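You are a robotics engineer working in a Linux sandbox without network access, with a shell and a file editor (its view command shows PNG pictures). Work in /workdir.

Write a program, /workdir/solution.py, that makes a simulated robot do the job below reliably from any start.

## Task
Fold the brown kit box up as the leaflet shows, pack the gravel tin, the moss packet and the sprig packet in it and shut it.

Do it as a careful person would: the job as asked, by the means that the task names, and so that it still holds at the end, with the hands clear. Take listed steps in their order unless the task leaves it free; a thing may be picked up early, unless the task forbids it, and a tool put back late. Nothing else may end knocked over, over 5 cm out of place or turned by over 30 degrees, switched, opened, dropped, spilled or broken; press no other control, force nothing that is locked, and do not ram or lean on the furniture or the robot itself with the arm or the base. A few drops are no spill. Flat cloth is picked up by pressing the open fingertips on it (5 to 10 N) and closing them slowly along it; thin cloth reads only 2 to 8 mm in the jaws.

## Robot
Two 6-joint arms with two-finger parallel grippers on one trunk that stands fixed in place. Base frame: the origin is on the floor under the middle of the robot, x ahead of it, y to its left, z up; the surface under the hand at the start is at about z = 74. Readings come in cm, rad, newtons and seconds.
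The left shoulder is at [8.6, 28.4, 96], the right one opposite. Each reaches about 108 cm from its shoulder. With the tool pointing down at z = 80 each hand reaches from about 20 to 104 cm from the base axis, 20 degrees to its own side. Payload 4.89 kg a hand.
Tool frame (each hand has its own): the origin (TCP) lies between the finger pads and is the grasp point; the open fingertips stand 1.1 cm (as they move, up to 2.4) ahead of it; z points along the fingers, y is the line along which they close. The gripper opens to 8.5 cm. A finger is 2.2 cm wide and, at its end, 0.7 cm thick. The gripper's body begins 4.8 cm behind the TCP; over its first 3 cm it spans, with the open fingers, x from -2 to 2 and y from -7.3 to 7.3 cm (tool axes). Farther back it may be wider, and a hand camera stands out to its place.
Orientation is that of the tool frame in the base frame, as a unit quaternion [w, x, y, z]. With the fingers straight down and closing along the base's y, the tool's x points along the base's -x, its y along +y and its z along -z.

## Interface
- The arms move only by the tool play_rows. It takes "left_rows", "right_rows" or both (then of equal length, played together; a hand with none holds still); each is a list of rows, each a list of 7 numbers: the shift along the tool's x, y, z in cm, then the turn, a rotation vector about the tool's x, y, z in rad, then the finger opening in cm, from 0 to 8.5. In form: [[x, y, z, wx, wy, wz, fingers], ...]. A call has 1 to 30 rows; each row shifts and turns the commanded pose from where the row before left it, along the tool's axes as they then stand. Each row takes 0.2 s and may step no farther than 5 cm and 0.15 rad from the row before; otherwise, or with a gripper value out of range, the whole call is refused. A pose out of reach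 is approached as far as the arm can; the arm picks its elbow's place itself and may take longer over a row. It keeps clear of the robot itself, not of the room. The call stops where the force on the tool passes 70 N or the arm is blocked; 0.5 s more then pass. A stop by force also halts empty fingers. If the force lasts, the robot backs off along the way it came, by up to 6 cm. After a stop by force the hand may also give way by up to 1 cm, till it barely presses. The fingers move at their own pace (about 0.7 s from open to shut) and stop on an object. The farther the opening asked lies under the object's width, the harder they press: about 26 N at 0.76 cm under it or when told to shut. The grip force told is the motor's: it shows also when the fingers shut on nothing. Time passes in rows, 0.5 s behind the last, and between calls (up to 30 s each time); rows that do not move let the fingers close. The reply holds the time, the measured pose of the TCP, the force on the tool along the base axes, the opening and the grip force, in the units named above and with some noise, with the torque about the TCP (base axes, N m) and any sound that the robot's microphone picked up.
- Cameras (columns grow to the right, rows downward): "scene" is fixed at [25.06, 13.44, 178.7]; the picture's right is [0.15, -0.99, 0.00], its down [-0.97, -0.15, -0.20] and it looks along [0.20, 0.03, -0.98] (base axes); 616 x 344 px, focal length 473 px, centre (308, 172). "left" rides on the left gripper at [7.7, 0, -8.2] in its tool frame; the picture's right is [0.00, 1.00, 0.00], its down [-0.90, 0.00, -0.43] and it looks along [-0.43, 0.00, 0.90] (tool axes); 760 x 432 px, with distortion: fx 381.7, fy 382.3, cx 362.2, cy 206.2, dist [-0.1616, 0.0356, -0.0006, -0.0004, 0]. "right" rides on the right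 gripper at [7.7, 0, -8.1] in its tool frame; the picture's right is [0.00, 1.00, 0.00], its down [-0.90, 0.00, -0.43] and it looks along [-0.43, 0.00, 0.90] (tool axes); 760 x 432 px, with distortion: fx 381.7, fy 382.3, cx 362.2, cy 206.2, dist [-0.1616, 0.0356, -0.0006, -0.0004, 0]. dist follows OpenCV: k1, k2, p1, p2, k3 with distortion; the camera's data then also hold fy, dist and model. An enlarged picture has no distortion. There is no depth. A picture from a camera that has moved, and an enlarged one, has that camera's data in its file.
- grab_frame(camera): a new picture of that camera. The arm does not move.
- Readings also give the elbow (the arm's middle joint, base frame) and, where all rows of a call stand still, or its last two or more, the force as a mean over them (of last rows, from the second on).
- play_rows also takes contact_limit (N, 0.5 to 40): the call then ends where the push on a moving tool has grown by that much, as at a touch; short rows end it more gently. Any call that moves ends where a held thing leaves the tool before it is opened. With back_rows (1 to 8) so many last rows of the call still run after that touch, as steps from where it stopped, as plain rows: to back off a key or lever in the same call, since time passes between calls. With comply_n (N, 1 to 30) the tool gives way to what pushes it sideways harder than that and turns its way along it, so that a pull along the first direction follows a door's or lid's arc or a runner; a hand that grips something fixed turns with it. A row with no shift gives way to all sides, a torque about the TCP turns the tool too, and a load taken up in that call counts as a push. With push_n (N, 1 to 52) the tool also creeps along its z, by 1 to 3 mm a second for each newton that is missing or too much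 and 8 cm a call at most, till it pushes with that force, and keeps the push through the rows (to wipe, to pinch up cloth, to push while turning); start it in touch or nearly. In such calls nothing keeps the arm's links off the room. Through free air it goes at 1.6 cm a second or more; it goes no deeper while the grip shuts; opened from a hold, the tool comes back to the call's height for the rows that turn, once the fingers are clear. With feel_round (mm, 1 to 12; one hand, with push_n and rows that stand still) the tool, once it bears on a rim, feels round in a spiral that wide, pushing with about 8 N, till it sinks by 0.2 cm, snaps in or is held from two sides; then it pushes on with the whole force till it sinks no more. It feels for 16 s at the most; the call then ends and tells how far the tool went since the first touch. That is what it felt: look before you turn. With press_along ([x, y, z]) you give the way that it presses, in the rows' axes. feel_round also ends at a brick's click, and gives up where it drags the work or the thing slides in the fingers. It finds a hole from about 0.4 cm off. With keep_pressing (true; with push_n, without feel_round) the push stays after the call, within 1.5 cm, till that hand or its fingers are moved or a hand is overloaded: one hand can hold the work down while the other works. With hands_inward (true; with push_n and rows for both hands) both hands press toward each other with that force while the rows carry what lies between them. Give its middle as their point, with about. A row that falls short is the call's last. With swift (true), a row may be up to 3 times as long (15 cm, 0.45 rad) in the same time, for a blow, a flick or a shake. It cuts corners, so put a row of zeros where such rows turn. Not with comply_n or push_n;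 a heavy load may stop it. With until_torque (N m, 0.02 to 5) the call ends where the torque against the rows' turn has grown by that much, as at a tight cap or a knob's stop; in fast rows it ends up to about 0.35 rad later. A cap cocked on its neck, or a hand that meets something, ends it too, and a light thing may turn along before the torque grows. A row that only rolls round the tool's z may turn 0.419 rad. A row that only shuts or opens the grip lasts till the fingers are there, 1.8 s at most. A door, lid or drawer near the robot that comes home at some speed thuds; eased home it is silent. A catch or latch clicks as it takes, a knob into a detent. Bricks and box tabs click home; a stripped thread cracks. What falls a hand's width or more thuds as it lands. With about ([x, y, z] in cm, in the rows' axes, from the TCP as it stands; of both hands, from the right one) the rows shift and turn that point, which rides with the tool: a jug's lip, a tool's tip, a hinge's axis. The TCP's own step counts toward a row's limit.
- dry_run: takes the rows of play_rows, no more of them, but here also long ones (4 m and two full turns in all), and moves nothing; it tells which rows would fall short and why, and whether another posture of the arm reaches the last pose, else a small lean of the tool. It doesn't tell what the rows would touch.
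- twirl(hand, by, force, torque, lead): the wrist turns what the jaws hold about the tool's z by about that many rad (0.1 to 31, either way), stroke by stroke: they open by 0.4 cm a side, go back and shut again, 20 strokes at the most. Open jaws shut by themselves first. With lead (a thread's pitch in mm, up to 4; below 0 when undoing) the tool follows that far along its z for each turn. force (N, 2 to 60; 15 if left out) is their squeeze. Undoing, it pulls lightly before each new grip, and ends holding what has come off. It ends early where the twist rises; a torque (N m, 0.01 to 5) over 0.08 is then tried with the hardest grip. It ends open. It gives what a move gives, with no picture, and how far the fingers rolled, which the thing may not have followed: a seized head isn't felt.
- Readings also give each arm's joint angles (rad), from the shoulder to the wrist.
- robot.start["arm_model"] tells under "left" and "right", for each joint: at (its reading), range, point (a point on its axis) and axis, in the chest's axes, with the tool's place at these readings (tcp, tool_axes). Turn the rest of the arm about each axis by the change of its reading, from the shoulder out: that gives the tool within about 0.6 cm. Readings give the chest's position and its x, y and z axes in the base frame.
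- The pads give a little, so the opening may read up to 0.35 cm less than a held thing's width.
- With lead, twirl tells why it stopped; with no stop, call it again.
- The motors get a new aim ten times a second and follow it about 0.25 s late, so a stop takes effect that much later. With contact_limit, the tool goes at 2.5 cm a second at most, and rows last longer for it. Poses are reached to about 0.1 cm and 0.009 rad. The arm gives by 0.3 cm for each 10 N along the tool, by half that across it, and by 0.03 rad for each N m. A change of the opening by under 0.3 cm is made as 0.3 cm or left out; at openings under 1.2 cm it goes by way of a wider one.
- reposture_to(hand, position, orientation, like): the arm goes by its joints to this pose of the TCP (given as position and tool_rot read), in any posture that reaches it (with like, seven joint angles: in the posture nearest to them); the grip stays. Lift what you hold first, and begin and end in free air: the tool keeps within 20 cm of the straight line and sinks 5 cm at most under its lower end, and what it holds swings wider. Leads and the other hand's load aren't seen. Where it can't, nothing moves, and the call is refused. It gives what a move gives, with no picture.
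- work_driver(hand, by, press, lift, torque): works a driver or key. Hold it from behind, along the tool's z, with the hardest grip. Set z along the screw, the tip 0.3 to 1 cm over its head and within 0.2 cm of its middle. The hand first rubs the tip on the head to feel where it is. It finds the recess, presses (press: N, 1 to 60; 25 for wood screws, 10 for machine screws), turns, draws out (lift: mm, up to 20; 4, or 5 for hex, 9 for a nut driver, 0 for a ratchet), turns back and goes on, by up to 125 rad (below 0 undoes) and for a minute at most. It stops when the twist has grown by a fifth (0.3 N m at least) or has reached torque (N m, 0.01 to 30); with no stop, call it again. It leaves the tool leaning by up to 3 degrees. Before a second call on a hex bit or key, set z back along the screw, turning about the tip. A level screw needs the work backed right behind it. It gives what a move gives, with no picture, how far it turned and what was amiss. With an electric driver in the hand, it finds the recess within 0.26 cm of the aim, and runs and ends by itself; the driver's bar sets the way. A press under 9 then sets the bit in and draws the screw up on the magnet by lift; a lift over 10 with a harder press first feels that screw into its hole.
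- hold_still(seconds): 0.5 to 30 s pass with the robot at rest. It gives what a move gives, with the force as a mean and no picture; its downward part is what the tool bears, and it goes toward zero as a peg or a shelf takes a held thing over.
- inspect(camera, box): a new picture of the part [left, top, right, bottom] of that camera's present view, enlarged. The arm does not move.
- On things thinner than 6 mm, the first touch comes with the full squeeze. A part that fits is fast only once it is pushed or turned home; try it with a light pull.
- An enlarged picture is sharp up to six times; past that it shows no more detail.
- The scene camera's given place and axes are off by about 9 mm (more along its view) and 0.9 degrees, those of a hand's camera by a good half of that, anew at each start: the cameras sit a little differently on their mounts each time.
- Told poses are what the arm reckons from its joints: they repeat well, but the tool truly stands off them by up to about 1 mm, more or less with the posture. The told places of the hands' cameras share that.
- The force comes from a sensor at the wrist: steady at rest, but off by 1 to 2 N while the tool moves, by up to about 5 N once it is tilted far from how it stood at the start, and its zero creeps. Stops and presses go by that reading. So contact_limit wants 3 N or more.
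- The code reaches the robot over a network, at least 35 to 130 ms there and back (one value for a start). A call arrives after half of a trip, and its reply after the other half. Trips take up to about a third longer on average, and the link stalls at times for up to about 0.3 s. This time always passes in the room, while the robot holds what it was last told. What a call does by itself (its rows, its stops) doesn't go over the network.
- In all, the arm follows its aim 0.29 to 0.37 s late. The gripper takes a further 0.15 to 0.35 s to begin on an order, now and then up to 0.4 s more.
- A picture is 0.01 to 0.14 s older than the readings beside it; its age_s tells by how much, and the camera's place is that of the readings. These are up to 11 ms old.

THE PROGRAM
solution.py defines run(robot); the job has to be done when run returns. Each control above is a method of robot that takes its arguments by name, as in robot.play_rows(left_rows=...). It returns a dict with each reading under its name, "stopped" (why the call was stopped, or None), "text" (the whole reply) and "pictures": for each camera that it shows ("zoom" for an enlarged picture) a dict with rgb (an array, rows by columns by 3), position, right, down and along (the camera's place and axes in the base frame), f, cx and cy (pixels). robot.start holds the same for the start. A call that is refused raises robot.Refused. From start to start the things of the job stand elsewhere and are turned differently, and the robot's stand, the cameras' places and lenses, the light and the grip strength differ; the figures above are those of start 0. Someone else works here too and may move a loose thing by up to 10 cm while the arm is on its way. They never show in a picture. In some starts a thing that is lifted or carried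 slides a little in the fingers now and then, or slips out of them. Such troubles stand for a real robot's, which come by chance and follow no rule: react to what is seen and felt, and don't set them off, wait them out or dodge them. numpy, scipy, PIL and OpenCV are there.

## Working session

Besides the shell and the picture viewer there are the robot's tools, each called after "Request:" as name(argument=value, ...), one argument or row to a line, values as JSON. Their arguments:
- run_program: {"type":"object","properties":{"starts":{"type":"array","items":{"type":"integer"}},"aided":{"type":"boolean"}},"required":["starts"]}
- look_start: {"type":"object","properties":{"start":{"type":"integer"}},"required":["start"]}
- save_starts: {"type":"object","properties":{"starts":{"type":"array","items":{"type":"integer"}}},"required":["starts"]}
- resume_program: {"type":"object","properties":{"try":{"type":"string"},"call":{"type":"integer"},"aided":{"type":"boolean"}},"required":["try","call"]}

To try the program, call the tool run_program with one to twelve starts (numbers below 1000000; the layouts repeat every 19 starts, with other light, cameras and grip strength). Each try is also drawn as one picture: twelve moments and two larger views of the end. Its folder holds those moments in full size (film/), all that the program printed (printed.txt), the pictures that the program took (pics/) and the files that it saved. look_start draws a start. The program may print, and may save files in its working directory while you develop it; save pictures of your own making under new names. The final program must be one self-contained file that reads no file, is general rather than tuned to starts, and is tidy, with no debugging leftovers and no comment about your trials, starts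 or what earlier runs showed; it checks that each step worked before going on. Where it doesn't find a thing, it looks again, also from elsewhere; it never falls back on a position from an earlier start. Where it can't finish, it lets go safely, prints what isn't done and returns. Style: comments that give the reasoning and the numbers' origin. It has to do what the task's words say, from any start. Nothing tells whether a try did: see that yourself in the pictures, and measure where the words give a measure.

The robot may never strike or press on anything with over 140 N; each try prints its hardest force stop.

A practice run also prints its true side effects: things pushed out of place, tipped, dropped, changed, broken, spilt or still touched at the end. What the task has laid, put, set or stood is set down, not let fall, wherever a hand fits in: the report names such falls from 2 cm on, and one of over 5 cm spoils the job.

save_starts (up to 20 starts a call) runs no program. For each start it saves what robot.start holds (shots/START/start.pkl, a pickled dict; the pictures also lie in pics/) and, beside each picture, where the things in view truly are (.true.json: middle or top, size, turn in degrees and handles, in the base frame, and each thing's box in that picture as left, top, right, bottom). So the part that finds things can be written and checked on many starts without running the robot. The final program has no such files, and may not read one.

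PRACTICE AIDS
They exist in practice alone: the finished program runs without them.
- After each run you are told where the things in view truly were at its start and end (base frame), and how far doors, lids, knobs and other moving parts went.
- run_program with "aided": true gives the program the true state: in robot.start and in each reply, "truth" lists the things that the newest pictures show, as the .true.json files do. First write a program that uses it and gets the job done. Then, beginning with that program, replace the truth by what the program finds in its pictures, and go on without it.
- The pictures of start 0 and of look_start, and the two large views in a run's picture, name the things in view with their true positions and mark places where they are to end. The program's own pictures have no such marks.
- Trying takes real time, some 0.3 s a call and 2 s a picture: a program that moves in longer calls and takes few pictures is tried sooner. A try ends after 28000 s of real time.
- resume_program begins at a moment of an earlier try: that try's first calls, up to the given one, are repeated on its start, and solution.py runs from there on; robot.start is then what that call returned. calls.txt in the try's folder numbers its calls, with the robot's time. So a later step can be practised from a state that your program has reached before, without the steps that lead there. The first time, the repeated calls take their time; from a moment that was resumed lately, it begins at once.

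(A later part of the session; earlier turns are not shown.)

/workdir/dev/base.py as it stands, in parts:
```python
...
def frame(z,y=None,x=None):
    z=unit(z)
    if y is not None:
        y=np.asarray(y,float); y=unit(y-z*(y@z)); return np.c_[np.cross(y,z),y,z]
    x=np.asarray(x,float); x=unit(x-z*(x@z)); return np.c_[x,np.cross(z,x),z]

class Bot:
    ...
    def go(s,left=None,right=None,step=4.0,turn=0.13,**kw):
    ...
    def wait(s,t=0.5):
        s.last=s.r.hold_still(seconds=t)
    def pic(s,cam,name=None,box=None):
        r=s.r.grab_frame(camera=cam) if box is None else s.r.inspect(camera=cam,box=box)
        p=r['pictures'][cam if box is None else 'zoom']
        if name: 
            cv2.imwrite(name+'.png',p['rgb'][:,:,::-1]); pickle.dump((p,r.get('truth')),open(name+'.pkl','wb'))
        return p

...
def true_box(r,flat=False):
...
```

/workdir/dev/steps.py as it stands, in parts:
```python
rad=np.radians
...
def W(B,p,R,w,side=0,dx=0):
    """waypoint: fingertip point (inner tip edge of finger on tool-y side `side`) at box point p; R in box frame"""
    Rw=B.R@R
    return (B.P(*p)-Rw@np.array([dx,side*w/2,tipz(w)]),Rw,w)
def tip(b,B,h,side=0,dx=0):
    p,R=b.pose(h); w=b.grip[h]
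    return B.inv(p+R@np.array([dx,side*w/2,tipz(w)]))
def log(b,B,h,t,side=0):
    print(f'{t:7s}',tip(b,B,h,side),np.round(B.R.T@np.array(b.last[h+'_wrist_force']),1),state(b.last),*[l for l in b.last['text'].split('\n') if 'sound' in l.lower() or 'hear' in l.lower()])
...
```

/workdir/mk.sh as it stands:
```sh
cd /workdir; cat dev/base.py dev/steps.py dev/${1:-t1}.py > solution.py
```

Request:
resume_program(
  try="024_start0",
  call=85,
  aided=true,
)

```text
start 0: the program ran to its end; ended at 206 s after 20 calls; force stops 0; side effects: refill right side is still touched; picture: runs/025_start0/film.png
truly, at the start (base frame, cm): brown kit box middle [42.5, 22.5, 74.1], turned -8.0 degrees; gravel tin middle [48.6, -15.0, 75.0], turned -128.0 degrees; brown kit box inside top [42.5, 22.7, 74.3], turned -8.0 degrees; moss packet middle [36.6, -18.9, 75.0], turned 28.0 degrees; sprig packet middle [67.0, -2.5, 75.0], turned -123.0 degrees; leaflet middle [77.9, 28.3, 87.3], turned -91.0 degrees; brown kit box right lid wing middle [56.8, 45.1, 74.1], turned to 0.0 degrees (shut 90.0, open 0.0); brown kit box right back ear middle [56.0, 32.9, 74.1], turned to 0.0 degrees (shut 90.0, open 0.0); brown kit box lid middle [46.0, 46.4, 74.1], turned to 0.0 degrees (shut 90.0, open 0.0); brown kit box back wall middle [44.3, 34.7, 74.1], turned to -0.0 degrees (shut 90.0, open 0.0); brown kit box right side middle [54.2, 20.8, 74.1], turned to 0.0 degrees (shut 90.0, open 0.0); brown kit box lid flap middle [47.7, 57.6, 74.1], turned to 0.0 degrees (shut 90.0, open 0.0); brown kit box right front ear middle [52.4, 8.6, 74.1], turned to -0.0 degrees (shut 90.0, open 0.0); brown kit box left lid wing middle [35.4, 48.3, 74.1], turned to 0.0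 degrees (shut 90.0, open 0.0); brown kit box left back ear middle [32.6, 36.4, 74.1], turned to 0.0 degrees (shut 90.0, open 0.0); brown kit box inner wall middle [39.8, 4.4, 74.1], turned to -0.0 degrees (shut 90.0, open 0.0)
truly, at the end (base frame, cm): brown kit box middle [42.7, 22.8, 74.1], turned -9.0 degrees; gravel tin middle [48.6, -15.0, 75.0], turned -128.0 degrees; brown kit box inside top [42.7, 22.9, 74.3], turned -9.0 degrees; moss packet middle [36.6, -18.9, 75.0], turned 28.0 degrees; sprig packet middle [67.0, -2.5, 75.0], turned -123.0 degrees; brown kit box right side middle [51.7, 21.3, 76.8], turned to 90.0 degrees (shut 90.0, open 0.0); brown kit box inner wall middle [40.5, 9.4, 78.5], turned to 78.1 degrees (shut 90.0, open 0.0); brown kit box right back ear middle [53.6, 33.4, 76.8], turned to 0.1 degrees (shut 90.0, open 0.0); brown kit box left front ear middle [34.3, 14.3, 77.4], turned to 84.0 degrees (shut 90.0, open 0.0); brown kit box right front ear middle [47.3, 12.6, 76.8], turned to 89.8 degrees (shut 90.0, open 0.0); brown kit box wall top middle [40.3, 8.0, 76.2], turned to 28.9 degrees (shut 90.0, open 0.0); brown kit box front wall middle [40.8, 10.7, 75.0], turned to 19.4 degrees (shut 90.0, open 0.0); brown kit box back wall middle [44.6, 34.9, 74.1], turned to 0.1 degrees (shut 90.0, open 0.0); brown kit box left side middle [33.0, 24.3, 76.7], turned to 76.4 degrees (shut 90.0, open 0.0); brown kit box left back ear middle [34.9, 36.4, 76.7], turned to -0.2 degrees (shut 90.0, open 0.0); brown kit box right lid wing middle [57.2, 45.2, 74.1], turned to 0.0 degrees (shut 90.0, open 0.0)
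truly, parts that move: brown kit box right lid wing turns from 90 (shut) to 0 (open) degrees: 0 at the start, 0 to 0 on the way, 0 at the end; brown kit box right back ear turns from 90 (shut) to 0 (open) degrees: 0 at the start, 0 to 0.1 on the way, 0.1 at the end; brown kit box lid turns from 90 (shut) to 0 (open) degrees: 0 at the start, -0.3 to 0 on the way, -0.1 at the end; brown kit box back wall turns from 90 (shut) to 0 (open) degrees: -0 at the start, -0 to 0.3 on the way, 0.1 at the end; brown kit box right side turns from 90 (shut) to 0 (open) degrees: 0 at the start, 0 to 90.1 on the way, 90 at the end; brown kit box lid flap turns from 90 (shut) to 0 (open) degrees: 0 at the start, 0 to 0 on the way, 0 at the end; brown kit box right front ear turns from 90 (shut) to 0 (open) degrees: -0 at the start, -0 to 115.6 on the way, 89.8 at the end; brown kit box left lid wing turns from 90 (shut) to 0 (open) degrees: 0 at the start, 0 to 0 on the way, -0 at the end
free    [ 1.95 -4.2   9.67] [-0.4  0.2 -0.3] LS=78 RS=90 LFE=84 RFE=90 FW=52 WT=29 IW=64 | [42.6, 22.7, 74.1] -9 t0
iw170   [-0.01 -8.52  1.59] [ 0.3 -3.   3. ] LS=78 RS=90 LFE=84 RFE=90 WT=38 IW=89 | [42.7, 22.7, 74.1] -9 t0
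w4.5    [-0.05 -8.55  1.49] [-0.4 -3.8  2.6] LS=78 RS=90 LFE=84 RFE=90 WT=49 IW=111 | [42.7, 22.8, 74.1] -9 t0
w3      [-0.   -8.53  1.53] [-0.7 -1.9  2.1] LS=78 RS=90 LFE=85 RFE=90 FW=3 WT=50 IW=120 | [42.7, 22.8, 74.1] -9 t0
w1.8    [-0.05 -8.41  1.53] [-0.2 -1.4  2. ] LS=77 RS=90 LFE=86 RFE=90 FW=10 WT=50 IW=124 | [42.7, 22.8, 74.1] -9 t0
w1.3    [-0.03 -9.6   1.91] [-0.3  0.6  1.5] LS=77 RS=90 LFE=86 RFE=90 FW=10 WT=46 IW=123 | [42.7, 22.8, 74.1] -9 t0
shut    [-0.05 -9.64  1.91] [ 0.  -0.8  2. ] LS=76 RS=90 LFE=88 RFE=90 FW=17 WT=47 IW=122 | [42.7, 22.8, 74.1] -9 t0
0.0
z2.0    [-0.04 -9.62  1.8 ] [ 0.4 -0.1  2.1] LS=76 RS=90 LFE=88 RFE=90 FW=17 WT=47 IW=123 | [42.7, 22.8, 74.1] -9 t0
z1.7    [-0.01 -9.55  1.43] [0.5 0.1 1.6] LS=76 RS=90 LFE=86 RFE=90 FW=17 WT=47 IW=127 | [42.7, 22.8, 74.1] -9 t0
z1.4    [-0.02 -9.59  1.17] [ 0.2 -0.3  2.4] LS=76 RS=90 LFE=84 RFE=90 FW=17 WT=47 IW=130 | [42.7, 22.8, 74.1] -9 t0
z1.0    [-0.03 -9.64  0.77] [ 0.2 -0.8  2. ] LS=76 RS=90 LFE=84 RFE=90 FW=17 WT=47 IW=135 | [42.7, 22.8, 74.1] -9 t0
time_s: 202.7
left_position: [52.2, 24.47, 77.09]
left_tool_rot: [0.172, 0.733, 0.628, -0.198]
left_wrist_force: [-1.1, 1.1, 15.6]
left_still pressing with: 15
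left_moment: [-0.37, 0.08, -0.07]
left_grip_width: 0.28
left_finger_force: 20.7
left_joint angles: [-0.169, 0.443, 0.0, 2.21, 2.471, 1.068, -1.943]
left_elbow: [24.08, 44.4, 134.41]
right_position: [41.09, 13.18, 77.13]
right_tool_rot: [-0.001, 0.078, 0.997, -0.005]
right_wrist_force: [0.1, -0.8, 2.0]
right_moment: [0.04, -0.06, -0.03]
right_grip_width: 0.0
right_finger_force: 21.2
right_joint angles: [0.799, 0.675, 0.0, 1.681, 2.346, 1.576, 0.956]
right_elbow: [24.0, -22.42, 129.21]
right joints allow a turn about the tool's z of: [2.094, -4.014]
chest position: [-0.02, -0.0, 95.99]
chest axes: [[1.0, 0.0, 0.0003], [0.0, 1.0, 0.0001], [-0.0003, -0.0001, 1.0]]
open    [-0.   -9.59  1.07] [0.3 0.8 1.8] LS=76 RS=90 LFE=84 RFE=90 WT=42 IW=132 | [42.7, 22.8, 74.1] -9 t0
up      [-0.03 -9.54  9.67] [-0.3 -0.5 -0.4] LS=76 RS=90 LFE=84 RFE=90 FW=19 WT=29 IW=78 | [42.7, 22.8, 74.1] -9 t0
```

```bash
cd /workdir && cat > dev/t2.py <<'EOF'
def run(robot):
    b=Bot(robot); b.grip['left']=0; b.grip['right']=0; b.pic('scene'); b.wait(); B=true_box(b.last); h='right'
    R=frame([0,0,-1],x=[0,-1,0])
    p=tip(b,B,h); log(b,B,h,'0')
    for d in ((0,-0.2,0),(0,-0.4,0),(0,-0.6,0),(0,-0.6,-0.2),(0,-0.6,-0.4),(0,-0.6,-0.6),(0,-0.6,-0.8)):
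        b.go(right=W(B,p+d,R,0),step=0.1); log(b,B,h,str(d[1:]))
    b.pic('left','s0')
    b.go(right=W(B,p+(0,1,0),R,0),step=0.2); log(b,B,h,'back')
EOF
sh mk.sh t2; python3 - <<'EOF'
import json
t=json.load(open('/workdir/shots/0/pics/000_scene.true.json'))
t=t['things'] if isinstance(t,dict) else t
for x in t:
    if any(k in x['name'] for k in('inner','wall top','flap')): print(x)
EOF
```

```text
{'name': 'brown kit box lid flap', 'centre': [47.7, 57.6, 74.1], 'handles': [[47.9, 59.1, 74.1]], 'moves': 'turns', 'axis': [0.99, -0.15, 0.0], 'pivot': [47.4, 55.4, 74.1], 'now': 0.0, 'shut_open': [90.0, 0.0], 'box': [117, 104, 159, 171]}
{'name': 'brown kit box inner wall', 'centre': [39.8, 4.4, 74.1], 'handles': [[39.5, 2.6, 74.1]], 'moves': 'turns', 'axis': [-0.99, 0.15, 0.0], 'pivot': [40.2, 7.0, 74.1], 'now': -0.0, 'shut_open': [90.0, 0.0], 'box': [339, 164, 383, 245]}
```

Request:
resume_program(
  try="024_start0",
  call=85,
  aided=true,
)

```text
start 0: the program ran to its end; ended at 191 s after 11 calls; force stops 0; side effects: refill inner is still touched; refill right side is still touched; picture: runs/026_start0/film.png
truly, at the start (base frame, cm): brown kit box middle [42.5, 22.5, 74.1], turned -8.0 degrees; gravel tin middle [48.6, -15.0, 75.0], turned -128.0 degrees; brown kit box inside top [42.5, 22.7, 74.3], turned -8.0 degrees; moss packet middle [36.6, -18.9, 75.0], turned 28.0 degrees; sprig packet middle [67.0, -2.5, 75.0], turned -123.0 degrees; leaflet middle [77.9, 28.3, 87.3], turned -91.0 degrees; brown kit box right lid wing middle [56.8, 45.1, 74.1], turned to 0.0 degrees (shut 90.0, open 0.0); brown kit box right back ear middle [56.0, 32.9, 74.1], turned to 0.0 degrees (shut 90.0, open 0.0); brown kit box lid middle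 [46.0, 46.4, 74.1], turned to 0.0 degrees (shut 90.0, open 0.0); brown kit box back wall middle [44.3, 34.7, 74.1], turned to -0.0 degrees (shut 90.0, open 0.0); brown kit box right side middle [54.2, 20.8, 74.1], turned to 0.0 degrees (shut 90.0, open 0.0); brown kit box lid flap middle [47.7, 57.6, 74.1], turned to 0.0 degrees (shut 90.0, open 0.0); brown kit box right front ear middle [52.4, 8.6, 74.1], turned to -0.0 degrees (shut 90.0, open 0.0); brown kit box left lid wing middle [35.4, 48.3, 74.1], turned to 0.0 degrees (shut 90.0, open 0.0); brown kit box left back ear middle [32.6, 36.4, 74.1], turned to 0.0 degrees (shut 90.0, open 0.0); brown kit box inner wall middle [39.8, 4.4, 74.1], turned to -0.0 degrees (shut 90.0, open 0.0)
truly, at the end (base frame, cm): brown kit box middle [42.5, 22.4, 74.1], turned -8.0 degrees; gravel tin middle [48.6, -15.0, 75.0], turned -128.0 degrees; brown kit box inside top [42.6, 22.5, 74.3], turned -8.0 degrees; moss packet middle [36.6, -18.9, 75.0], turned 28.0 degrees; sprig packet middle [67.0, -2.5, 75.0], turned -123.0 degrees; brown kit box inner wall middle [41.4, 14.0, 77.4], turned to 113.7 degrees (shut 90.0, open 0.0); brown kit box right side middle [51.6, 21.1, 76.8], turned to 89.8 degrees (shut 90.0, open 0.0); brown kit box front wall middle [41.2, 12.8, 76.8], turned to 89.4 degrees (shut 90.0, open 0.0); brown kit box wall top middle [41.2, 13.0, 79.7], turned to 49.5 degrees (shut 90.0, open 0.0); brown kit box right front ear middle [47.4, 12.3, 76.8], turned to 89.7 degrees (shut 90.0, open 0.0); brown kit box left front ear middle [35.0, 14.0, 76.9], turned to 89.5 degrees (shut 90.0, open 0.0); brown kit box right back ear middle [53.3, 33.2, 76.8], turned to 0.1 degrees (shut 90.0, open 0.0); brown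 kit box left side middle [33.4, 23.7, 76.8], turned to 87.7 degrees (shut 90.0, open 0.0); brown kit box back wall middle [44.3, 34.6, 74.1], turned to 0.1 degrees (shut 90.0, open 0.0); brown kit box left back ear middle [35.1, 35.8, 76.8], turned to -0.2 degrees (shut 90.0, open 0.0); brown kit box right lid wing middle [56.7, 45.1, 74.1], turned to 0.0 degrees (shut 90.0, open 0.0)
truly, parts that move: brown kit box right lid wing turns from 90 (shut) to 0 (open) degrees: 0 at the start, 0 to 0 on the way, 0 at the end; brown kit box right back ear turns from 90 (shut) to 0 (open) degrees: 0 at the start, 0 to 0.1 on the way, 0.1 at the end; brown kit box lid turns from 90 (shut) to 0 (open) degrees: 0 at the start, 0 to 0 on the way, 0 at the end; brown kit box back wall turns from 90 (shut) to 0 (open) degrees: -0 at the start, -0 to 0.1 on the way, 0.1 at the end; brown kit box right side turns from 90 (shut) to 0 (open) degrees: 0 at the start, 0 to 90 on the way, 89.8 at the end; brown kit box lid flap turns from 90 (shut) to 0 (open) degrees: 0 at the start, 0 to 0 on the way, 0 at the end; brown kit box right front ear turns from 90 (shut) to 0 (open) degrees: -0 at the start, -0 to 89.9 on the way, 89.7 at the end; brown kit box left lid wing turns from 90 (shut) to 0 (open) degrees: 0 at the start, 0 to 0 on the way, 0 at the end
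0       [ 1.98 -7.49  1.34] [-0.   2.7  1.9] LS=88 RS=90 LFE=90 RFE=90 FW=90 WT=57 IW=118 | [42.6, 22.7, 74.1] -9 t0
(-0.2, 0) [ 1.99 -7.57  1.31] [0.9 8.1 1.5] LS=88 RS=90 LFE=90 RFE=90 FW=90 WT=57 IW=119 | [42.6, 22.6, 74.1] -9 t0
(-0.4, 0) [ 2.02 -7.74  1.31] [ 3.2 12.4  0.7] LS=88 RS=90 LFE=90 RFE=90 FW=90 WT=57 IW=119 | [42.6, 22.5, 74.1] -9 t0
(-0.6, 0) [ 2.06 -7.88  1.3 ] [ 2.7 14.7 -0.3] LS=88 RS=90 LFE=90 RFE=90 FW=90 WT=57 IW=119 | [42.5, 22.3, 74.1] -8 t0
(-0.6, -0.2) [ 2.08 -7.88  1.3 ] [ 2.  12.4  4.3] LS=88 RS=90 LFE=90 RFE=90 FW=90 WT=57 IW=119 | [42.5, 22.3, 74.1] -8 t0
(-0.6, -0.4) [ 2.01 -7.88  1.16] [ 0.5 11.3  7.3] LS=88 RS=90 LFE=90 RFE=90 FW=90 WT=58 IW=119 | [42.5, 22.3, 74.1] -8 t0
(-0.6, -0.6) [ 2.02 -7.88  0.96] [ 0.3 11.8  7.3] LS=88 RS=90 LFE=90 RFE=90 FW=90 WT=58 IW=119 | [42.5, 22.3, 74.1] -8 t0
(-0.6, -0.8) [ 2.   -7.89  0.73] [ 0.6 11.3  7.6] LS=88 RS=90 LFE=90 RFE=90 FW=90 WT=58 IW=119 | [42.5, 22.3, 74.1] -8 t0
back    [ 1.93 -6.72  1.04] [ 0.5  1.2 -0.6] LS=88 RS=90 LFE=90 RFE=90 FW=89 WT=50 IW=114 | [42.5, 22.4, 74.1] -8 t0
```

```bash
cd /workdir && sed -n 62,72p runs/024_start0/calls.txt; cat > dev/t2.py <<'EOF'
def run(robot):
    b=Bot(robot); b.grip['left']=0; b.pic('scene'); b.wait(); B=true_box(b.last); h='right'
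    H=np.array([-9.65,0.15]); X=0; w=5.5
    def tool(lean):
        t=rad(lean); return frame([0,np.sin(t),-np.cos(t)],x=[-1,0,0])
    def fwA(a,r=9.7):
        a=rad(a); n=np.array([-np.sin(a),-np.cos(a)])
        return W(B,(X,*(H+r*np.array([-np.cos(a),np.sin(a)])+0.15*n)),tool(30),w,-1)
    R=tool(30)
    b.go(right=[W(B,(X,-22,12),R,w,-1),W(B,(X,-21.2,1.0),R,w,-1),W(B,(X,-19.3,1.0),R,w,-1)]); log(b,B,h,'under',-1)
    b.go(right=[fwA(x) for x in range(15,91,5)],step=1); log(b,B,h,f'fw90',-1)
    b.go(right=[fwA(x) for x in range(80,39,-10)]+[W(B,(X,-20,7),R,w,-1),W(B,(X,-21,13),tool(0),w,1)],step=2); log(b,B,h,f'free',-1)
    R=tool(0)
    def fwB(a,r=9.5):
        a=rad(a); n=np.array([-np.sin(a),-np.cos(a)])
        return W(B,(X,*(H+r*np.array([-np.cos(a),np.sin(a)])+0.15*n-[1.0,0])),R,w,1)
    b.go(right=[W(B,(X,-21,5),R,w,1)]+[fwB(x) for x in range(35,91,5)],step=1.5); log(b,B,h,f'fw90',1)
    def iw(f,s=3.8,w=w):
        f=rad(f); n=np.array([-np.cos(f),np.sin(f)])
        c=np.array([-9.65,5.46])+0.67*np.array([np.sin(f/2),np.cos(f/2)])+s*np.array([np.sin(f),np.cos(f)])+0.15*n
        return W(B,(X,c[0]+min(0,np.tanh(3*n[0])-1)/2*1.0,c[1]),R,w,1)
    for f in range(30,181,30):
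        b.go(right=[iw(min(x,172)) for x in range(f-25,f+1,5)],step=1); log(b,B,h,f'iw{f}',1)
    for w in (4,2.8,1.8):
        b.go(right=iw(170,w=w),step=0.3); log(b,B,h,f'w{w}',1)
    b.go(right=W(B,(X,-9.32,2.2),R,0),step=0.3); b.wait(1); log(b,B,h,'shut'); print(b.last['right_grip_width'])
    for z in (1.9,1.6,1.3,1.0,0.7):
        b.go(right=W(B,(X,-9.32,z),R,0),step=0.1); log(b,B,h,f'z{z}')
    b.pic('left','s0')
EOF
sh mk.sh t2
```

```text
62 148.6 s grab_frame
63 148.7 s grab_frame
64 149.7 s hold_still
65 150.8 s play_rows
66 152.6 s play_rows
67 154.1 s play_rows
68 155.6 s hold_still
69 157.3 s play_rows
70 157.3 s grab_frame
71 160.0 s play_rows
72 163.9 s play_rows
```

Request:
resume_program(
  try="024_start0",
  call=69,
  aided=true,
)

```text
start 0: the program ran to its end; ended at 201 s after 23 calls; force stops 0; side effects: refill front is still touched; refill right side is still touched; refill inner is still touched; picture: runs/027_start0/film.png
truly, at the start (base frame, cm): brown kit box middle [42.5, 22.5, 74.1], turned -8.0 degrees; gravel tin middle [48.6, -15.0, 75.0], turned -128.0 degrees; brown kit box inside top [42.5, 22.7, 74.3], turned -8.0 degrees; moss packet middle [36.6, -18.9, 75.0], turned 28.0 degrees; sprig packet middle [67.0, -2.5, 75.0], turned -123.0 degrees; leaflet middle [77.9, 28.3, 87.3], turned -91.0 degrees; brown kit box right lid wing middle [56.8, 45.1, 74.1], turned to 0.0 degrees (shut 90.0, open 0.0); brown kit box right back ear middle [56.0, 32.9, 74.1], turned to 0.0 degrees (shut 90.0, open 0.0); brown kit box lid middle [46.0, 46.4, 74.1], turned to 0.0 degrees (shut 90.0, open 0.0); brown kit box back wall middle [44.3, 34.7, 74.1], turned to -0.0 degrees (shut 90.0, open 0.0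); brown kit box right side middle [54.2, 20.8, 74.1], turned to 0.0 degrees (shut 90.0, open 0.0); brown kit box lid flap middle [47.7, 57.6, 74.1], turned to 0.0 degrees (shut 90.0, open 0.0); brown kit box right front ear middle [52.4, 8.6, 74.1], turned to -0.0 degrees (shut 90.0, open 0.0); brown kit box left lid wing middle [35.4, 48.3, 74.1], turned to 0.0 degrees (shut 90.0, open 0.0); brown kit box left back ear middle [32.6, 36.4, 74.1], turned to 0.0 degrees (shut 90.0, open 0.0); brown kit box inner wall middle [39.8, 4.4, 74.1], turned to -0.0 degrees (shut 90.0, open 0.0)
truly, at the end (base frame, cm): brown kit box middle [42.6, 22.7, 74.1], turned -9.0 degrees; gravel tin middle [48.6, -15.0, 75.0], turned -128.0 degrees; brown kit box inside top [42.6, 22.9, 74.3], turned -9.0 degrees; moss packet middle [36.6, -18.9, 75.0], turned 28.0 degrees; sprig packet middle [67.0, -2.5, 75.0], turned -123.0 degrees; brown kit box front wall middle [41.0, 12.6, 76.8], turned to 79.0 degrees (shut 90.0, open 0.0); brown kit box wall top middle [41.0, 12.5, 79.4], turned to 88.0 degrees (shut 90.0, open 0.0); brown kit box inner wall middle [41.5, 15.4, 79.2], turned to 19.6 degrees (shut 90.0, open 0.0); brown kit box right side middle [51.7, 21.3, 76.8], turned to 90.0 degrees (shut 90.0, open 0.0); brown kit box right front ear middle [47.3, 12.5, 76.8], turned to 89.0 degrees (shut 90.0, open 0.0); brown kit box left front ear middle [35.1, 15.4, 76.7], turned to 109.0 degrees (shut 90.0, open 0.0); brown kit box right back ear middle [53.5, 33.4, 76.8], turned to 0.1 degrees (shut 90.0, open 0.0); brown kit box left side middle [33.7, 24.1, 76.8], turned to 92.0 degrees (shut 90.0, open 0.0); brown kit box back wall middle [44.5, 34.9, 74.1], turned to 0.1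 degrees (shut 90.0, open 0.0); brown kit box left back ear middle [35.6, 36.2, 76.8], turned to -0.2 degrees (shut 90.0, open 0.0); brown kit box right lid wing middle [57.1, 45.2, 74.2], turned to 0.0 degrees (shut 90.0, open 0.0)
truly, parts that move: brown kit box right lid wing turns from 90 (shut) to 0 (open) degrees: 0 at the start, 0 to 0 on the way, 0 at the end; brown kit box right back ear turns from 90 (shut) to 0 (open) degrees: 0 at the start, 0 to 0.1 on the way, 0.1 at the end; brown kit box lid turns from 90 (shut) to 0 (open) degrees: 0 at the start, -0.3 to 0 on the way, -0.1 at the end; brown kit box back wall turns from 90 (shut) to 0 (open) degrees: -0 at the start, -0 to 0.3 on the way, 0.1 at the end; brown kit box right side turns from 90 (shut) to 0 (open) degrees: 0 at the start, 0 to 90 on the way, 90 at the end; brown kit box lid flap turns from 90 (shut) to 0 (open) degrees: 0 at the start, 0 to 0 on the way, 0 at the end; brown kit box right front ear turns from 90 (shut) to 0 (open) degrees: -0 at the start, -0 to 90.2 on the way, 89 at the end; brown kit box left lid wing turns from 90 (shut) to 0 (open) degrees: 0 at the start, 0 to 0 on the way, -0 at the end
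under   [ -0.02 -19.18   1.04] [ 1.2 -0.6 -0.2] LS=78 RS=90 LFE=84 RFE=90 FW=15 WT=1 IW=1 | [42.6, 22.7, 74.1] -9 t0
fw90    [ 0.03 -9.85  9.93] [ 1.9 -1.8  0. ] LS=77 RS=90 LFE=88 RFE=90 FW=84 WT=6 IW=5 | [42.6, 22.7, 74.1] -9 t0
free    [  0.   -26.44  13.04] [-0.   0.1 -0.2] LS=77 RS=90 LFE=84 RFE=90 FW=39 WT=1 IW=1 | [42.6, 22.7, 74.1] -9 t0
fw90    [ -0.   -10.74   9.72] [ 0.2 -1.6  0.1] LS=76 RS=90 LFE=89 RFE=90 FW=88 WT=5 IW=4 | [42.6, 22.7, 74.1] -9 t0
iw30    [ 0.01 -8.67  9.7 ] [-0.6 -2.1  2.5] LS=76 RS=90 LFE=92 RFE=90 FW=90 WT=13 IW=11 | [42.6, 22.7, 74.1] -9 t0
iw60    [ 0.01 -6.96  8.39] [ 0.2 -1.   4.5] LS=77 RS=90 LFE=96 RFE=90 FW=90 WT=31 IW=15 | [42.6, 22.7, 74.1] -9 t0
iw90    [-0.   -5.71  6.55] [-0.4  1.1  6.4] LS=80 RS=90 LFE=103 RFE=90 FW=90 WT=55 IW=18 | [42.6, 22.7, 74.1] -9 t0
iw120   [ 0.02 -5.56  4.38] [-0.9  1.4  4.7] LS=88 RS=90 LFE=90 RFE=90 FW=79 WT=81 IW=24 | [42.6, 22.7, 74.1] -9 t0
iw150   [-0.   -6.86  2.76] [-0.2  0.1  4.4] LS=90 RS=90 LFE=89 RFE=88 FW=68 WT=88 IW=20 | [42.6, 22.7, 74.1] -9 t0
iw180   [-0.   -8.04  2.15] [-1.5  1.8  5.8] LS=89 RS=90 LFE=87 RFE=88 FW=57 WT=90 IW=19 | [42.6, 22.7, 74.1] -9 t0
w4      [-0.03 -8.11  2.25] [-1.  -3.3  7.7] LS=87 RS=90 LFE=95 RFE=88 FW=65 WT=89 IW=18 | [42.6, 22.7, 74.1] -9 t0
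w2.8    [-0.01 -8.04  2.23] [-0.2 -1.3  6.9] LS=89 RS=90 LFE=106 RFE=89 FW=74 WT=88 IW=17 | [42.6, 22.7, 74.1] -9 t0
w1.8    [ 0.01 -8.12  2.21] [-0.6 -2.5  7.4] LS=90 RS=90 LFE=111 RFE=89 FW=79 WT=87 IW=17 | [42.6, 22.7, 74.1] -9 t0
shut    [ 0.02 -9.18  2.52] [ 0.  -1.5  3.8] LS=88 RS=90 LFE=107 RFE=89 FW=78 WT=86 IW=16 | [42.6, 22.7, 74.1] -9 t0
4.65
z1.9    [ 0.02 -9.17  2.4 ] [-0.5 -1.9  8.1] LS=88 RS=90 LFE=108 RFE=89 FW=78 WT=86 IW=16 | [42.6, 22.7, 74.1] -9 t0
z1.6    [ 0.   -9.16  2.16] [-1.6  0.3  9.6] LS=88 RS=90 LFE=108 RFE=89 FW=78 WT=86 IW=16 | [42.6, 22.7, 74.1] -9 t0
z1.3    [ 0.02 -9.1   1.85] [-1.4  0.2  9.6] LS=90 RS=90 LFE=109 RFE=89 FW=79 WT=88 IW=17 | [42.6, 22.7, 74.1] -9 t0
z1.0    [ 0.02 -9.08  1.61] [-1.4  1.  10.2] LS=92 RS=90 LFE=109 RFE=89 FW=79 WT=89 IW=18 | [42.6, 22.7, 74.1] -9 t0
z0.7    [ 0.03 -9.    1.46] [-1.7 -0.5 13.3] LS=92 RS=90 LFE=109 RFE=89 FW=79 WT=88 IW=20 | [42.6, 22.7, 74.1] -9 t0
```

```bash
cd /workdir && cat > dev/t2.py <<'EOF'
def run(robot):
    b=Bot(robot); b.grip['left']=0; b.pic('scene'); b.wait(); B=true_box(b.last); h='right'
    H=np.array([-9.65,0.15]); X=0; w=4.2
    def tool(lean):
        t=rad(lean); return frame([0,np.sin(t),-np.cos(t)],x=[-1,0,0])
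    def fwA(a,r=9.7):
        a=rad(a); n=np.array([-np.sin(a),-np.cos(a)])
        return W(B,(X,*(H+r*np.array([-np.cos(a),np.sin(a)])+0.15*n)),tool(30),w,-1)
    R=tool(30)
    b.go(right=[W(B,(X,-22,12),R,w,-1),W(B,(X,-21.2,1.0),R,w,-1),W(B,(X,-19.3,1.0),R,w,-1)]); log(b,B,h,'under',-1)
    b.go(right=[fwA(x) for x in range(15,91,5)],step=1); log(b,B,h,f'fw90',-1)
    b.go(right=[fwA(x) for x in range(80,39,-10)]+[W(B,(X,-20,7),R,w,-1),W(B,(X,-21,13),tool(0),w,1)],step=2); log(b,B,h,f'free',1)
    R=tool(0)
    def fwB(a,r=9.3):
        a=rad(a); n=np.array([-np.sin(a),-np.cos(a)])
        return W(B,(X,*(H+r*np.array([-np.cos(a),np.sin(a)])+0.15*n-[1.0,0])),R,w,1)
    b.go(right=[W(B,(X,-21,5),R,w,1)]+[fwB(x) for x in range(35,91,5)],step=1.5); log(b,B,h,f'fw90',1)
    def iw(f):
        s=3.3+0.6*f/90; f=rad(f); n=np.array([-np.cos(f),np.sin(f)])
        c=np.array([-9.65,5.46])+0.67*np.array([np.sin(f/2),np.cos(f/2)])+s*np.array([np.sin(f),np.cos(f)])+0.15*n
        return W(B,(X,c[0]-0.7,c[1]),R,w,1)
    for f in range(30,91,30):
        b.go(right=[iw(x) for x in range(f-25,f+1,5)],step=1); log(b,B,h,f'iw{f}',1)
    for z in (5.3,4.5,3.7,2.8,1.9):
        b.go(right=W(B,(X,-6.0,z),R,w,1),step=0.4); log(b,B,h,f'z{z}',1)
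    for w,z in ((3,1.5),(2,1.3)):
        b.go(right=W(B,(X,-10,z),R,w,-1),step=0.3); log(b,B,h,f'w{w}',1)
    b.go(right=W(B,(X,-9.32,1.2),R,0),step=0.3); b.wait(1); log(b,B,h,'shut'); print(b.last['right_grip_width'])
    for z in (0.9,0.6,0.3):
        b.go(right=W(B,(X,-9.32,z),R,0),step=0.1); log(b,B,h,f'z{z}')
    b.pic('left','s0')
EOF
sh mk.sh t2
```

```text
(no output)
```

Request:
resume_program(
  try="024_start0",
  call=69,
  aided=true,
)

```text
start 0: the program ran to its end; ended at 199 s after 22 calls; force stops 0; side effects: refill front is still touched; refill right side is still touched; refill inner is still touched; picture: runs/028_start0/film.png
truly, at the start (base frame, cm): brown kit box middle [42.5, 22.5, 74.1], turned -8.0 degrees; gravel tin middle [48.6, -15.0, 75.0], turned -128.0 degrees; brown kit box inside top [42.5, 22.7, 74.3], turned -8.0 degrees; moss packet middle [36.6, -18.9, 75.0], turned 28.0 degrees; sprig packet middle [67.0, -2.5, 75.0], turned -123.0 degrees; leaflet middle [77.9, 28.3, 87.3], turned -91.0 degrees; brown kit box right lid wing middle [56.8, 45.1, 74.1], turned to 0.0 degrees (shut 90.0, open 0.0); brown kit box right back ear middle [56.0, 32.9, 74.1], turned to 0.0 degrees (shut 90.0, open 0.0); brown kit box lid middle [46.0, 46.4, 74.1], turned to 0.0 degrees (shut 90.0, open 0.0); brown kit box back wall middle [44.3, 34.7, 74.1], turned to -0.0 degrees (shut 90.0, open 0.0); brown kit box right side middle [54.2, 20.8, 74.1], turned to 0.0 degrees (shut 90.0, open 0.0); brown kit box lid flap middle [47.7, 57.6, 74.1], turned to 0.0 degrees (shut 90.0, open 0.0); brown kit box right front ear middle [52.4, 8.6, 74.1], turned to -0.0 degrees (shut 90.0, open 0.0); brown kit box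 left lid wing middle [35.4, 48.3, 74.1], turned to 0.0 degrees (shut 90.0, open 0.0); brown kit box left back ear middle [32.6, 36.4, 74.1], turned to 0.0 degrees (shut 90.0, open 0.0); brown kit box inner wall middle [39.8, 4.4, 74.1], turned to -0.0 degrees (shut 90.0, open 0.0)
truly, at the end (base frame, cm): brown kit box middle [42.6, 22.7, 74.1], turned -9.0 degrees; gravel tin middle [48.6, -15.0, 75.0], turned -128.0 degrees; brown kit box inside top [42.6, 22.9, 74.3], turned -9.0 degrees; moss packet middle [36.6, -18.9, 75.0], turned 28.0 degrees; sprig packet middle [67.0, -2.5, 75.0], turned -123.0 degrees; brown kit box front wall middle [41.0, 12.7, 76.8], turned to 78.9 degrees (shut 90.0, open 0.0); brown kit box inner wall middle [41.5, 15.4, 79.2], turned to 22.3 degrees (shut 90.0, open 0.0); brown kit box wall top middle [41.0, 12.5, 79.4], turned to 86.9 degrees (shut 90.0, open 0.0); brown kit box right side middle [51.7, 21.3, 76.8], turned to 90.1 degrees (shut 90.0, open 0.0); brown kit box right front ear middle [47.3, 12.5, 76.8], turned to 89.0 degrees (shut 90.0, open 0.0); brown kit box left front ear middle [35.0, 14.4, 76.8], turned to 89.0 degrees (shut 90.0, open 0.0); brown kit box right back ear middle [53.6, 33.4, 76.8], turned to 0.1 degrees (shut 90.0, open 0.0); brown kit box left side middle [33.6, 24.1, 76.8], turned to 89.9 degrees (shut 90.0, open 0.0); brown kit box back wall middle [44.5, 34.9, 74.1], turned to 0.1 degrees (shut 90.0, open 0.0); brown kit box left back ear middle [35.5, 36.2, 76.8], turned to -0.2 degrees (shut 90.0, open 0.0); brown kit box right lid wing middle [57.1, 45.2, 74.2], turned to 0.0 degrees (shut 90.0, open 0.0)
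truly, parts that move: brown kit box right lid wing turns from 90 (shut) to 0 (open) degrees: 0 at the start, 0 to 0 on the way, 0 at the end; brown kit box right back ear turns from 90 (shut) to 0 (open) degrees: 0 at the start, 0 to 0.1 on the way, 0.1 at the end; brown kit box lid turns from 90 (shut) to 0 (open) degrees: 0 at the start, 0 to 0 on the way, 0 at the end; brown kit box back wall turns from 90 (shut) to 0 (open) degrees: -0 at the start, -0 to 0.1 on the way, 0.1 at the end; brown kit box right side turns from 90 (shut) to 0 (open) degrees: 0 at the start, 0 to 90.1 on the way, 90.1 at the end; brown kit box lid flap turns from 90 (shut) to 0 (open) degrees: 0 at the start, 0 to 0 on the way, 0 at the end; brown kit box right front ear turns from 90 (shut) to 0 (open) degrees: -0 at the start, -0 to 92.7 on the way, 89 at the end; brown kit box left lid wing turns from 90 (shut) to 0 (open) degrees: 0 at the start, 0 to 0 on the way, 0 at the end
  -1.  -0.2] LS=78 RS=90 LFE=84 RFE=90 FW=15 WT=1 IW=1 | [42.6, 22.7, 74.1] -9 t0
fw90    [-0.04 -9.75  9.96] [ 0.9 -1.8  0.9] LS=77 RS=90 LFE=88 RFE=90 FW=84 WT=7 IW=6 | [42.6, 22.7, 74.1] -9 t0
free    [ -0.06 -20.97  13.03] [-0.   0.1 -0.1] LS=77 RS=90 LFE=84 RFE=90 FW=39 WT=1 IW=1 | [42.6, 22.7, 74.1] -9 t0
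fw90    [ -0.04 -10.77   9.57] [ 0.5 -1.4 -0.3] LS=76 RS=90 LFE=89 RFE=90 FW=88 WT=5 IW=4 | [42.6, 22.7, 74.1] -9 t0
iw30    [-0.01 -8.52  9.36] [-0.7 -2.9  1.2] LS=76 RS=90 LFE=92 RFE=91 FW=91 WT=14 IW=12 | [42.6, 22.7, 74.1] -9 t0
iw60    [-0.03 -6.75  8.43] [-0.7 -1.   4.6] LS=77 RS=90 LFE=96 RFE=93 FW=91 WT=30 IW=14 | [42.6, 22.7, 74.1] -9 t0
iw90    [ 0.   -5.71  6.56] [-0.3  1.   6.1] LS=80 RS=90 LFE=102 RFE=92 FW=90 WT=52 IW=18 | [42.6, 22.7, 74.1] -9 t0
z5.3    [ 0.01 -5.81  5.79] [0.8 1.  6. ] LS=81 RS=90 LFE=99 RFE=90 FW=86 WT=62 IW=18 | [42.6, 22.7, 74.1] -9 t0
z4.5    [ 0.01 -5.83  5.23] [-0.4 -1.3 13.6] LS=82 RS=90 LFE=104 RFE=91 FW=90 WT=62 IW=16 | [42.6, 22.7, 74.1] -9 t0
STOPPED stopped in row 2 (right hand): the held thing left the tool; the commanded pose is now the measured one
z3.7    [ 0.03 -5.77  4.4 ] [ 0.  -2.8  2.6] LS=84 RS=90 LFE=105 RFE=90 FW=90 WT=68 IW=15 | [42.6, 22.7, 74.1] -9 t0
z2.8    [ 0.05 -5.99  3.11] [ 0.1 -2.1  8.5] LS=84 RS=90 LFE=104 RFE=90 FW=90 WT=70 IW=14 | [42.6, 22.7, 74.1] -9 t0
STOPPED stopped in row 3 (right hand): the held thing left the tool; the commanded pose is now the measured one
z1.9    [ 0.05 -5.96  2.36] [-0.2 -2.4  1.9] LS=86 RS=90 LFE=104 RFE=90 FW=90 WT=75 IW=15 | [42.6, 22.7, 74.1] -9 t0
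w3      [ 0.08 -6.88  1.87] [-0.7  0.7  8.2] LS=88 RS=90 LFE=98 RFE=90 FW=86 WT=82 IW=15 | [42.6, 22.7, 74.1] -9 t0
w2      [ 0.08 -7.85  1.58] [0.2 0.3 7.6] LS=89 RS=90 LFE=91 RFE=90 FW=80 WT=88 IW=15 | [42.6, 22.7, 74.1] -9 t0
shut    [ 0.06 -9.08  1.5 ] [0.1 3.3 7.7] LS=90 RS=90 LFE=89 RFE=89 FW=78 WT=91 IW=16 | [42.6, 22.7, 74.1] -9 t0
5.08
z0.9    [ 0.04 -9.04  1.34] [0.3 3.9 9.9] LS=90 RS=90 LFE=89 RFE=89 FW=78 WT=89 IW=19 | [42.6, 22.7, 74.1] -9 t0
STOPPED stopped in row 4 (right hand): the held thing left the tool; the commanded pose is now the measured one
z0.6    [ 0.07 -8.98  1.22] [ 0.5 -0.7  2.7] LS=90 RS=90 LFE=89 RFE=89 FW=79 WT=87 IW=22 | [42.6, 22.7, 74.1] -9 t0
STOPPED stopped in row 8 (right hand): the held thing left the tool; the commanded pose is now the measured one
z0.3    [ 0.07 -8.96  1.18] [ 0.4 -1.2  2.7] LS=90 RS=90 LFE=89 RFE=89 FW=79 WT=87 IW=22 | [42.6, 22.7, 74.1] -9 t0
```

```bash
cd /workdir
cat >> dev/steps.py <<'EOF'
def ytool(lean):
    t=rad(lean); return frame([0,np.sin(t),-np.cos(t)],x=[-1,0,0])
def ypush(B,x,c,n,lean=0):
    """closed fingers, closing line along box y, touching plane (c,n) (card mid-plane)"""
    R=ytool(lean); n=np.array(n); uy=R[1:,1]; uz=R[1:,2]
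    sup=max((sy*a*uy-d*uz)@-n for sy in(-1,1) for a,d in((0.7,0),(1.25,0.6)))
    t=np.array([n[1],-n[0]])
    q=np.array(c)+(0.15+sup)*n+t*((0.9*np.tanh(3*n@uy)*uy)@t)
    return W(B,(x,q[0],q[1]),R,0)
EOF
cat > dev/t2.py <<'EOF'
def run(robot):
    b=Bot(robot); b.grip['left']=0; b.pic('scene'); b.wait(); B=true_box(b.last); h='right'
    H=np.array([-9.65,0.15]); X=-1
    def fw(a,r=9.7):
        a=rad(a); n=np.array([-np.sin(a),-np.cos(a)])
        c=H+r*np.array([-np.cos(a),np.sin(a)])+0.15*n
        R=ytool(30); return W(B,(X,*(c-0.8*R[1:,1])),R,0)
    R=ytool(30)
    b.go(right=[W(B,(X,-22.5,12),R,0),W(B,(X,-22.3,0.8),R,0),W(B,(X,-20.2,0.8),R,0)]); log(b,B,h,'under')
    b.go(right=[fw(x) for x in range(15,91,5)],step=1); log(b,B,h,f'fw90')
    def iw(f):
        s=np.interp(f,(0,45,90,130,180),(3.6,3.4,3.6,4.0,3.0)); lean=np.interp(f,(0,90),(30,0))
        f=rad(f); n=np.array([-np.cos(f),np.sin(f)])
        c=np.array([-9.65,5.46])+0.67*np.array([np.sin(f/2),np.cos(f/2)])+s*np.array([np.sin(f),np.cos(f)])
        return ypush(B,X,c,n,lean)
    for f in range(20,181,20):
        b.go(right=[iw(x) for x in range(f-15,f+1,5)],step=1); log(b,B,h,f'iw{f}')
    p=tip(b,B,h); R=ytool(0)
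    for d in ((0,-0.3,0),(0,-0.3,-0.3),(0,-0.3,-0.6),(0,-0.3,-0.9),(0,-0.3,-1.2),(0,-0.3,-1.5)):
        b.go(right=W(B,p+d,R,0),step=0.1); log(b,B,h,str(d[1:]))
        if b.last['right_wrist_force'][2]>35: break
    b.go(right=W(B,p+(0,1,0),R,0),step=0.2); log(b,B,h,'back')
EOF
sh mk.sh t2
```

```text
(no output)
```

Request:
resume_program(
  try="024_start0",
  call=69,
  aided=true,
)

```text
start 0: the program ran to its end; ended at 190 s after 20 calls; force stops 0; side effects: refill right side is still touched; refill inner is still touched; picture: runs/029_start0/film.png
truly, at the start (base frame, cm): brown kit box middle [42.5, 22.5, 74.1], turned -8.0 degrees; gravel tin middle [48.6, -15.0, 75.0], turned -128.0 degrees; brown kit box inside top [42.5, 22.7, 74.3], turned -8.0 degrees; moss packet middle [36.6, -18.9, 75.0], turned 28.0 degrees; sprig packet middle [67.0, -2.5, 75.0], turned -123.0 degrees; leaflet middle [77.9, 28.3, 87.3], turned -91.0 degrees; brown kit box right lid wing middle [56.8, 45.1, 74.1], turned to 0.0 degrees (shut 90.0, open 0.0); brown kit box right back ear middle [56.0, 32.9, 74.1], turned to 0.0 degrees (shut 90.0, open 0.0); brown kit box lid middle [46.0, 46.4, 74.1], turned to 0.0 degrees (shut 90.0, open 0.0); brown kit box back wall middle [44.3, 34.7, 74.1], turned to -0.0 degrees (shut 90.0, open 0.0); brown kit box right side middle [54.2, 20.8, 74.1], turned to 0.0 degrees (shut 90.0, open 0.0); brown kit box lid flap middle [47.7, 57.6, 74.1], turned to 0.0 degrees (shut 90.0, open 0.0); brown kit box right front ear middle [52.4, 8.6, 74.1], turned to -0.0 degrees (shut 90.0, open 0.0); brown kit box left lid wing middle [35.4, 48.3, 74.1], turned to 0.0 degrees (shut 90.0, open 0.0); brown kit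 box left back ear middle [32.6, 36.4, 74.1], turned to 0.0 degrees (shut 90.0, open 0.0); brown kit box inner wall middle [39.8, 4.4, 74.1], turned to -0.0 degrees (shut 90.0, open 0.0)
truly, at the end (base frame, cm): brown kit box middle [42.6, 22.5, 74.1], turned -8.0 degrees; gravel tin middle [48.6, -15.0, 75.0], turned -128.0 degrees; brown kit box inside top [42.6, 22.6, 74.3], turned -8.0 degrees; moss packet middle [36.6, -18.9, 75.0], turned 28.0 degrees; sprig packet middle [67.0, -2.5, 75.0], turned -123.0 degrees; brown kit box inner wall middle [41.6, 14.9, 77.8], turned to 76.8 degrees (shut 90.0, open 0.0); brown kit box right side middle [51.7, 21.2, 76.8], turned to 89.9 degrees (shut 90.0, open 0.0); brown kit box wall top middle [41.3, 12.9, 79.6], turned to 64.8 degrees (shut 90.0, open 0.0); brown kit box front wall middle [41.3, 12.7, 76.8], turned to 86.6 degrees (shut 90.0, open 0.0); brown kit box left front ear middle [35.1, 14.1, 76.9], turned to 89.3 degrees (shut 90.0, open 0.0); brown kit box right front ear middle [47.5, 12.3, 76.8], turned to 89.5 degrees (shut 90.0, open 0.0); brown kit box right back ear middle [53.4, 33.3, 76.8], turned to 0.1 degrees (shut 90.0, open 0.0); brown kit box left side middle [33.5, 23.7, 76.8], turned to 88.2 degrees (shut 90.0, open 0.0); brown kit box back wall middle [44.3, 34.7, 74.1], turned to 0.1 degrees (shut 90.0, open 0.0); brown kit box left back ear middle [35.2, 35.9, 76.8], turned to -0.2 degrees (shut 90.0, open 0.0); brown kit box right lid wing middle [56.7, 45.2, 74.1], turned to 0.0 degrees (shut 90.0, open 0.0)
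truly, parts that move: brown kit box right lid wing turns from 90 (shut) to 0 (open) degrees: 0 at the start, 0 to 0 on the way, 0 at the end; brown kit box right back ear turns from 90 (shut) to 0 (open) degrees: 0 at the start, 0 to 0.1 on the way, 0.1 at the end; brown kit box lid turns from 90 (shut) to 0 (open) degrees: 0 at the start, 0 to 0 on the way, 0 at the end; brown kit box back wall turns from 90 (shut) to 0 (open) degrees: -0 at the start, -0 to 0.1 on the way, 0.1 at the end; brown kit box right side turns from 90 (shut) to 0 (open) degrees: 0 at the start, 0 to 90 on the way, 89.9 at the end; brown kit box lid flap turns from 90 (shut) to 0 (open) degrees: 0 at the start, 0 to 0 on the way, 0 at the end; brown kit box right front ear turns from 90 (shut) to 0 (open) degrees: -0 at the start, -0 to 108.3 on the way, 89.5 at the end; brown kit box left lid wing turns from 90 (shut) to 0 (open) degrees: 0 at the start, 0 to 0 on the way, 0 at the end
under   [ -1.05 -20.04   0.86] [ 0.9 -1.4 -0.2] LS=78 RS=90 LFE=84 RFE=90 FW=18 WT=1 IW=1 | [42.6, 22.7, 74.1] -9 t0
fw90    [ -1.   -10.43   9.55] [ 1.  -2.1 -0.6] LS=77 RS=90 LFE=88 RFE=90 FW=85 WT=6 IW=5 | [42.6, 22.7, 74.1] -9 t0
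iw20    [-1.04 -9.14  9.19] [ 1.3 -2.5  1.3] LS=77 RS=90 LFE=92 RFE=90 FW=90 WT=9 IW=8 | [42.6, 22.7, 74.1] -9 t0
iw40    [-1.02 -8.08  8.77] [-0.1 -3.7  3.6] LS=77 RS=90 LFE=93 RFE=93 FW=91 WT=20 IW=13 | [42.6, 22.7, 74.1] -9 t0
iw60    [-1.03 -7.08  8.03] [-0.8 -5.   3.6] LS=78 RS=90 LFE=97 RFE=106 FW=91 WT=35 IW=15 | [42.6, 22.7, 74.1] -9 t0
iw80    [-1.01 -5.99  7.03] [-0.1 -3.8  2.9] LS=81 RS=90 LFE=103 RFE=107 FW=91 WT=55 IW=15 | [42.6, 22.7, 74.1] -9 t0
iw100   [-1.07 -5.    5.8 ] [ 0.2 -3.5  6.3] LS=86 RS=90 LFE=106 RFE=108 FW=91 WT=72 IW=17 | [42.6, 22.7, 74.1] -9 t0
iw120   [-0.97 -4.72  4.64] [-0.8 -2.5 13. ] LS=86 RS=90 LFE=103 RFE=104 FW=91 WT=50 IW=57 | [42.6, 22.7, 74.1] -9 t0
iw140   [-1.03 -5.48  3.04] [-0.4  2.4  2.7] LS=88 RS=90 LFE=89 RFE=90 FW=87 WT=75 IW=58 | [42.6, 22.7, 74.1] -9 t0
iw160   [-0.97 -6.38  2.63] [0.3 5.7 0.3] LS=88 RS=90 LFE=89 RFE=90 FW=88 WT=75 IW=72 | [42.6, 22.6, 74.1] -9 t0
iw180   [-1.   -7.22  2.59] [ 0.3  7.6 -0.8] LS=88 RS=90 LFE=89 RFE=90 FW=88 WT=75 IW=87 | [42.6, 22.5, 74.1] -8 t0
(-0.3, 0) [-1.01 -7.28  2.7 ] [ 0.9  6.6 -0.9] LS=88 RS=90 LFE=89 RFE=90 FW=88 WT=74 IW=86 | [42.6, 22.5, 74.1] -8 t0
(-0.3, -0.3) [-1.01 -7.28  2.64] [-0.6  2.7  3.9] LS=88 RS=90 LFE=89 RFE=90 FW=88 WT=75 IW=87 | [42.6, 22.5, 74.1] -8 t0
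(-0.3, -0.6) [-0.98 -7.31  2.32] [0.4 3.5 4.9] LS=88 RS=90 LFE=90 RFE=90 FW=89 WT=77 IW=89 | [42.6, 22.5, 74.1] -8 t0
(-0.3, -0.9) [-1.05 -7.28  1.92] [0.4 3.2 3.4] LS=88 RS=90 LFE=90 RFE=90 FW=89 WT=77 IW=90 | [42.6, 22.5, 74.1] -8 t0
(-0.3, -1.2) [-1.04 -7.29  1.57] [-0.6  2.9  2.9] LS=88 RS=90 LFE=90 RFE=90 FW=89 WT=77 IW=92 | [42.6, 22.5, 74.1] -8 t0
(-0.3, -1.5) [-1.03 -7.28  1.54] [-1.4  2.   8.3] LS=88 RS=90 LFE=90 RFE=90 FW=89 WT=78 IW=92 | [42.6, 22.5, 74.1] -8 t0
back    [-1.01 -6.15  2.69] [-0.8  1.4  0.5] LS=88 RS=90 LFE=89 RFE=90 FW=87 WT=65 IW=77 | [42.6, 22.5, 74.1] -8 t0
```

```bash
cd /workdir && sed -n 70,82p runs/029_start0/calls.txt | tr '\n' ';'; cat > dev/t2.py <<'EOF'
def run(robot):
    b=Bot(robot); b.grip['left']=0; b.grip['right']=0; b.pic('scene'); b.wait(); B=true_box(b.last); h='right'
    X=-1; R=ytool(0); log(b,B,h,'0')
    b.go(right=W(B,(X,-5.6,6.0),R,0),step=0.4); log(b,B,h,'flat'); b.pic('right','s0')
    for w in (1.4,2.8,4.0):
        b.go(right=W(B,(X,-6.0,6.0),R,w,1),step=0.3); log(b,B,h,f'w{w}',1)
    b.pic('right','s1')
    for z in (5.3,4.5,3.7,2.8,1.9):
        b.go(right=W(B,(X,-6.1,z),R,w,1),step=0.4); log(b,B,h,f'z{z}',1)
        b.pic('right',f's2{60-z*10:.0f}')
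    for w,z in ((3,1.5),(2,1.3)):
        b.go(right=W(B,(X,-10,z),R,w,-1),step=0.3); log(b,B,h,f'w{w}',1)
    b.go(right=W(B,(X,-9.32,1.2),R,0),step=0.3); b.wait(1); log(b,B,h,'shut'); print(b.last['right_grip_width'])
    for z in (0.9,0.6,0.3):
        b.go(right=W(B,(X,-9.32,z),R,0),step=0.1); log(b,B,h,f'z{z}')
    b.pic('right','s3')
EOF
sh mk.sh t2
```

```text
70 157.3 s grab_frame;71 158.4 s hold_still;72 162.5 s play_rows;73 166.5 s play_rows;74 168.0 s play_rows;75 169.4 s play_rows;76 170.9 s play_rows;77 172.4 s play_rows;78 173.8 s play_rows;79 175.3 s play_rows;80 176.8 s play_rows;81 178.2 s play_rows;82 179.7 s play_rows;
```

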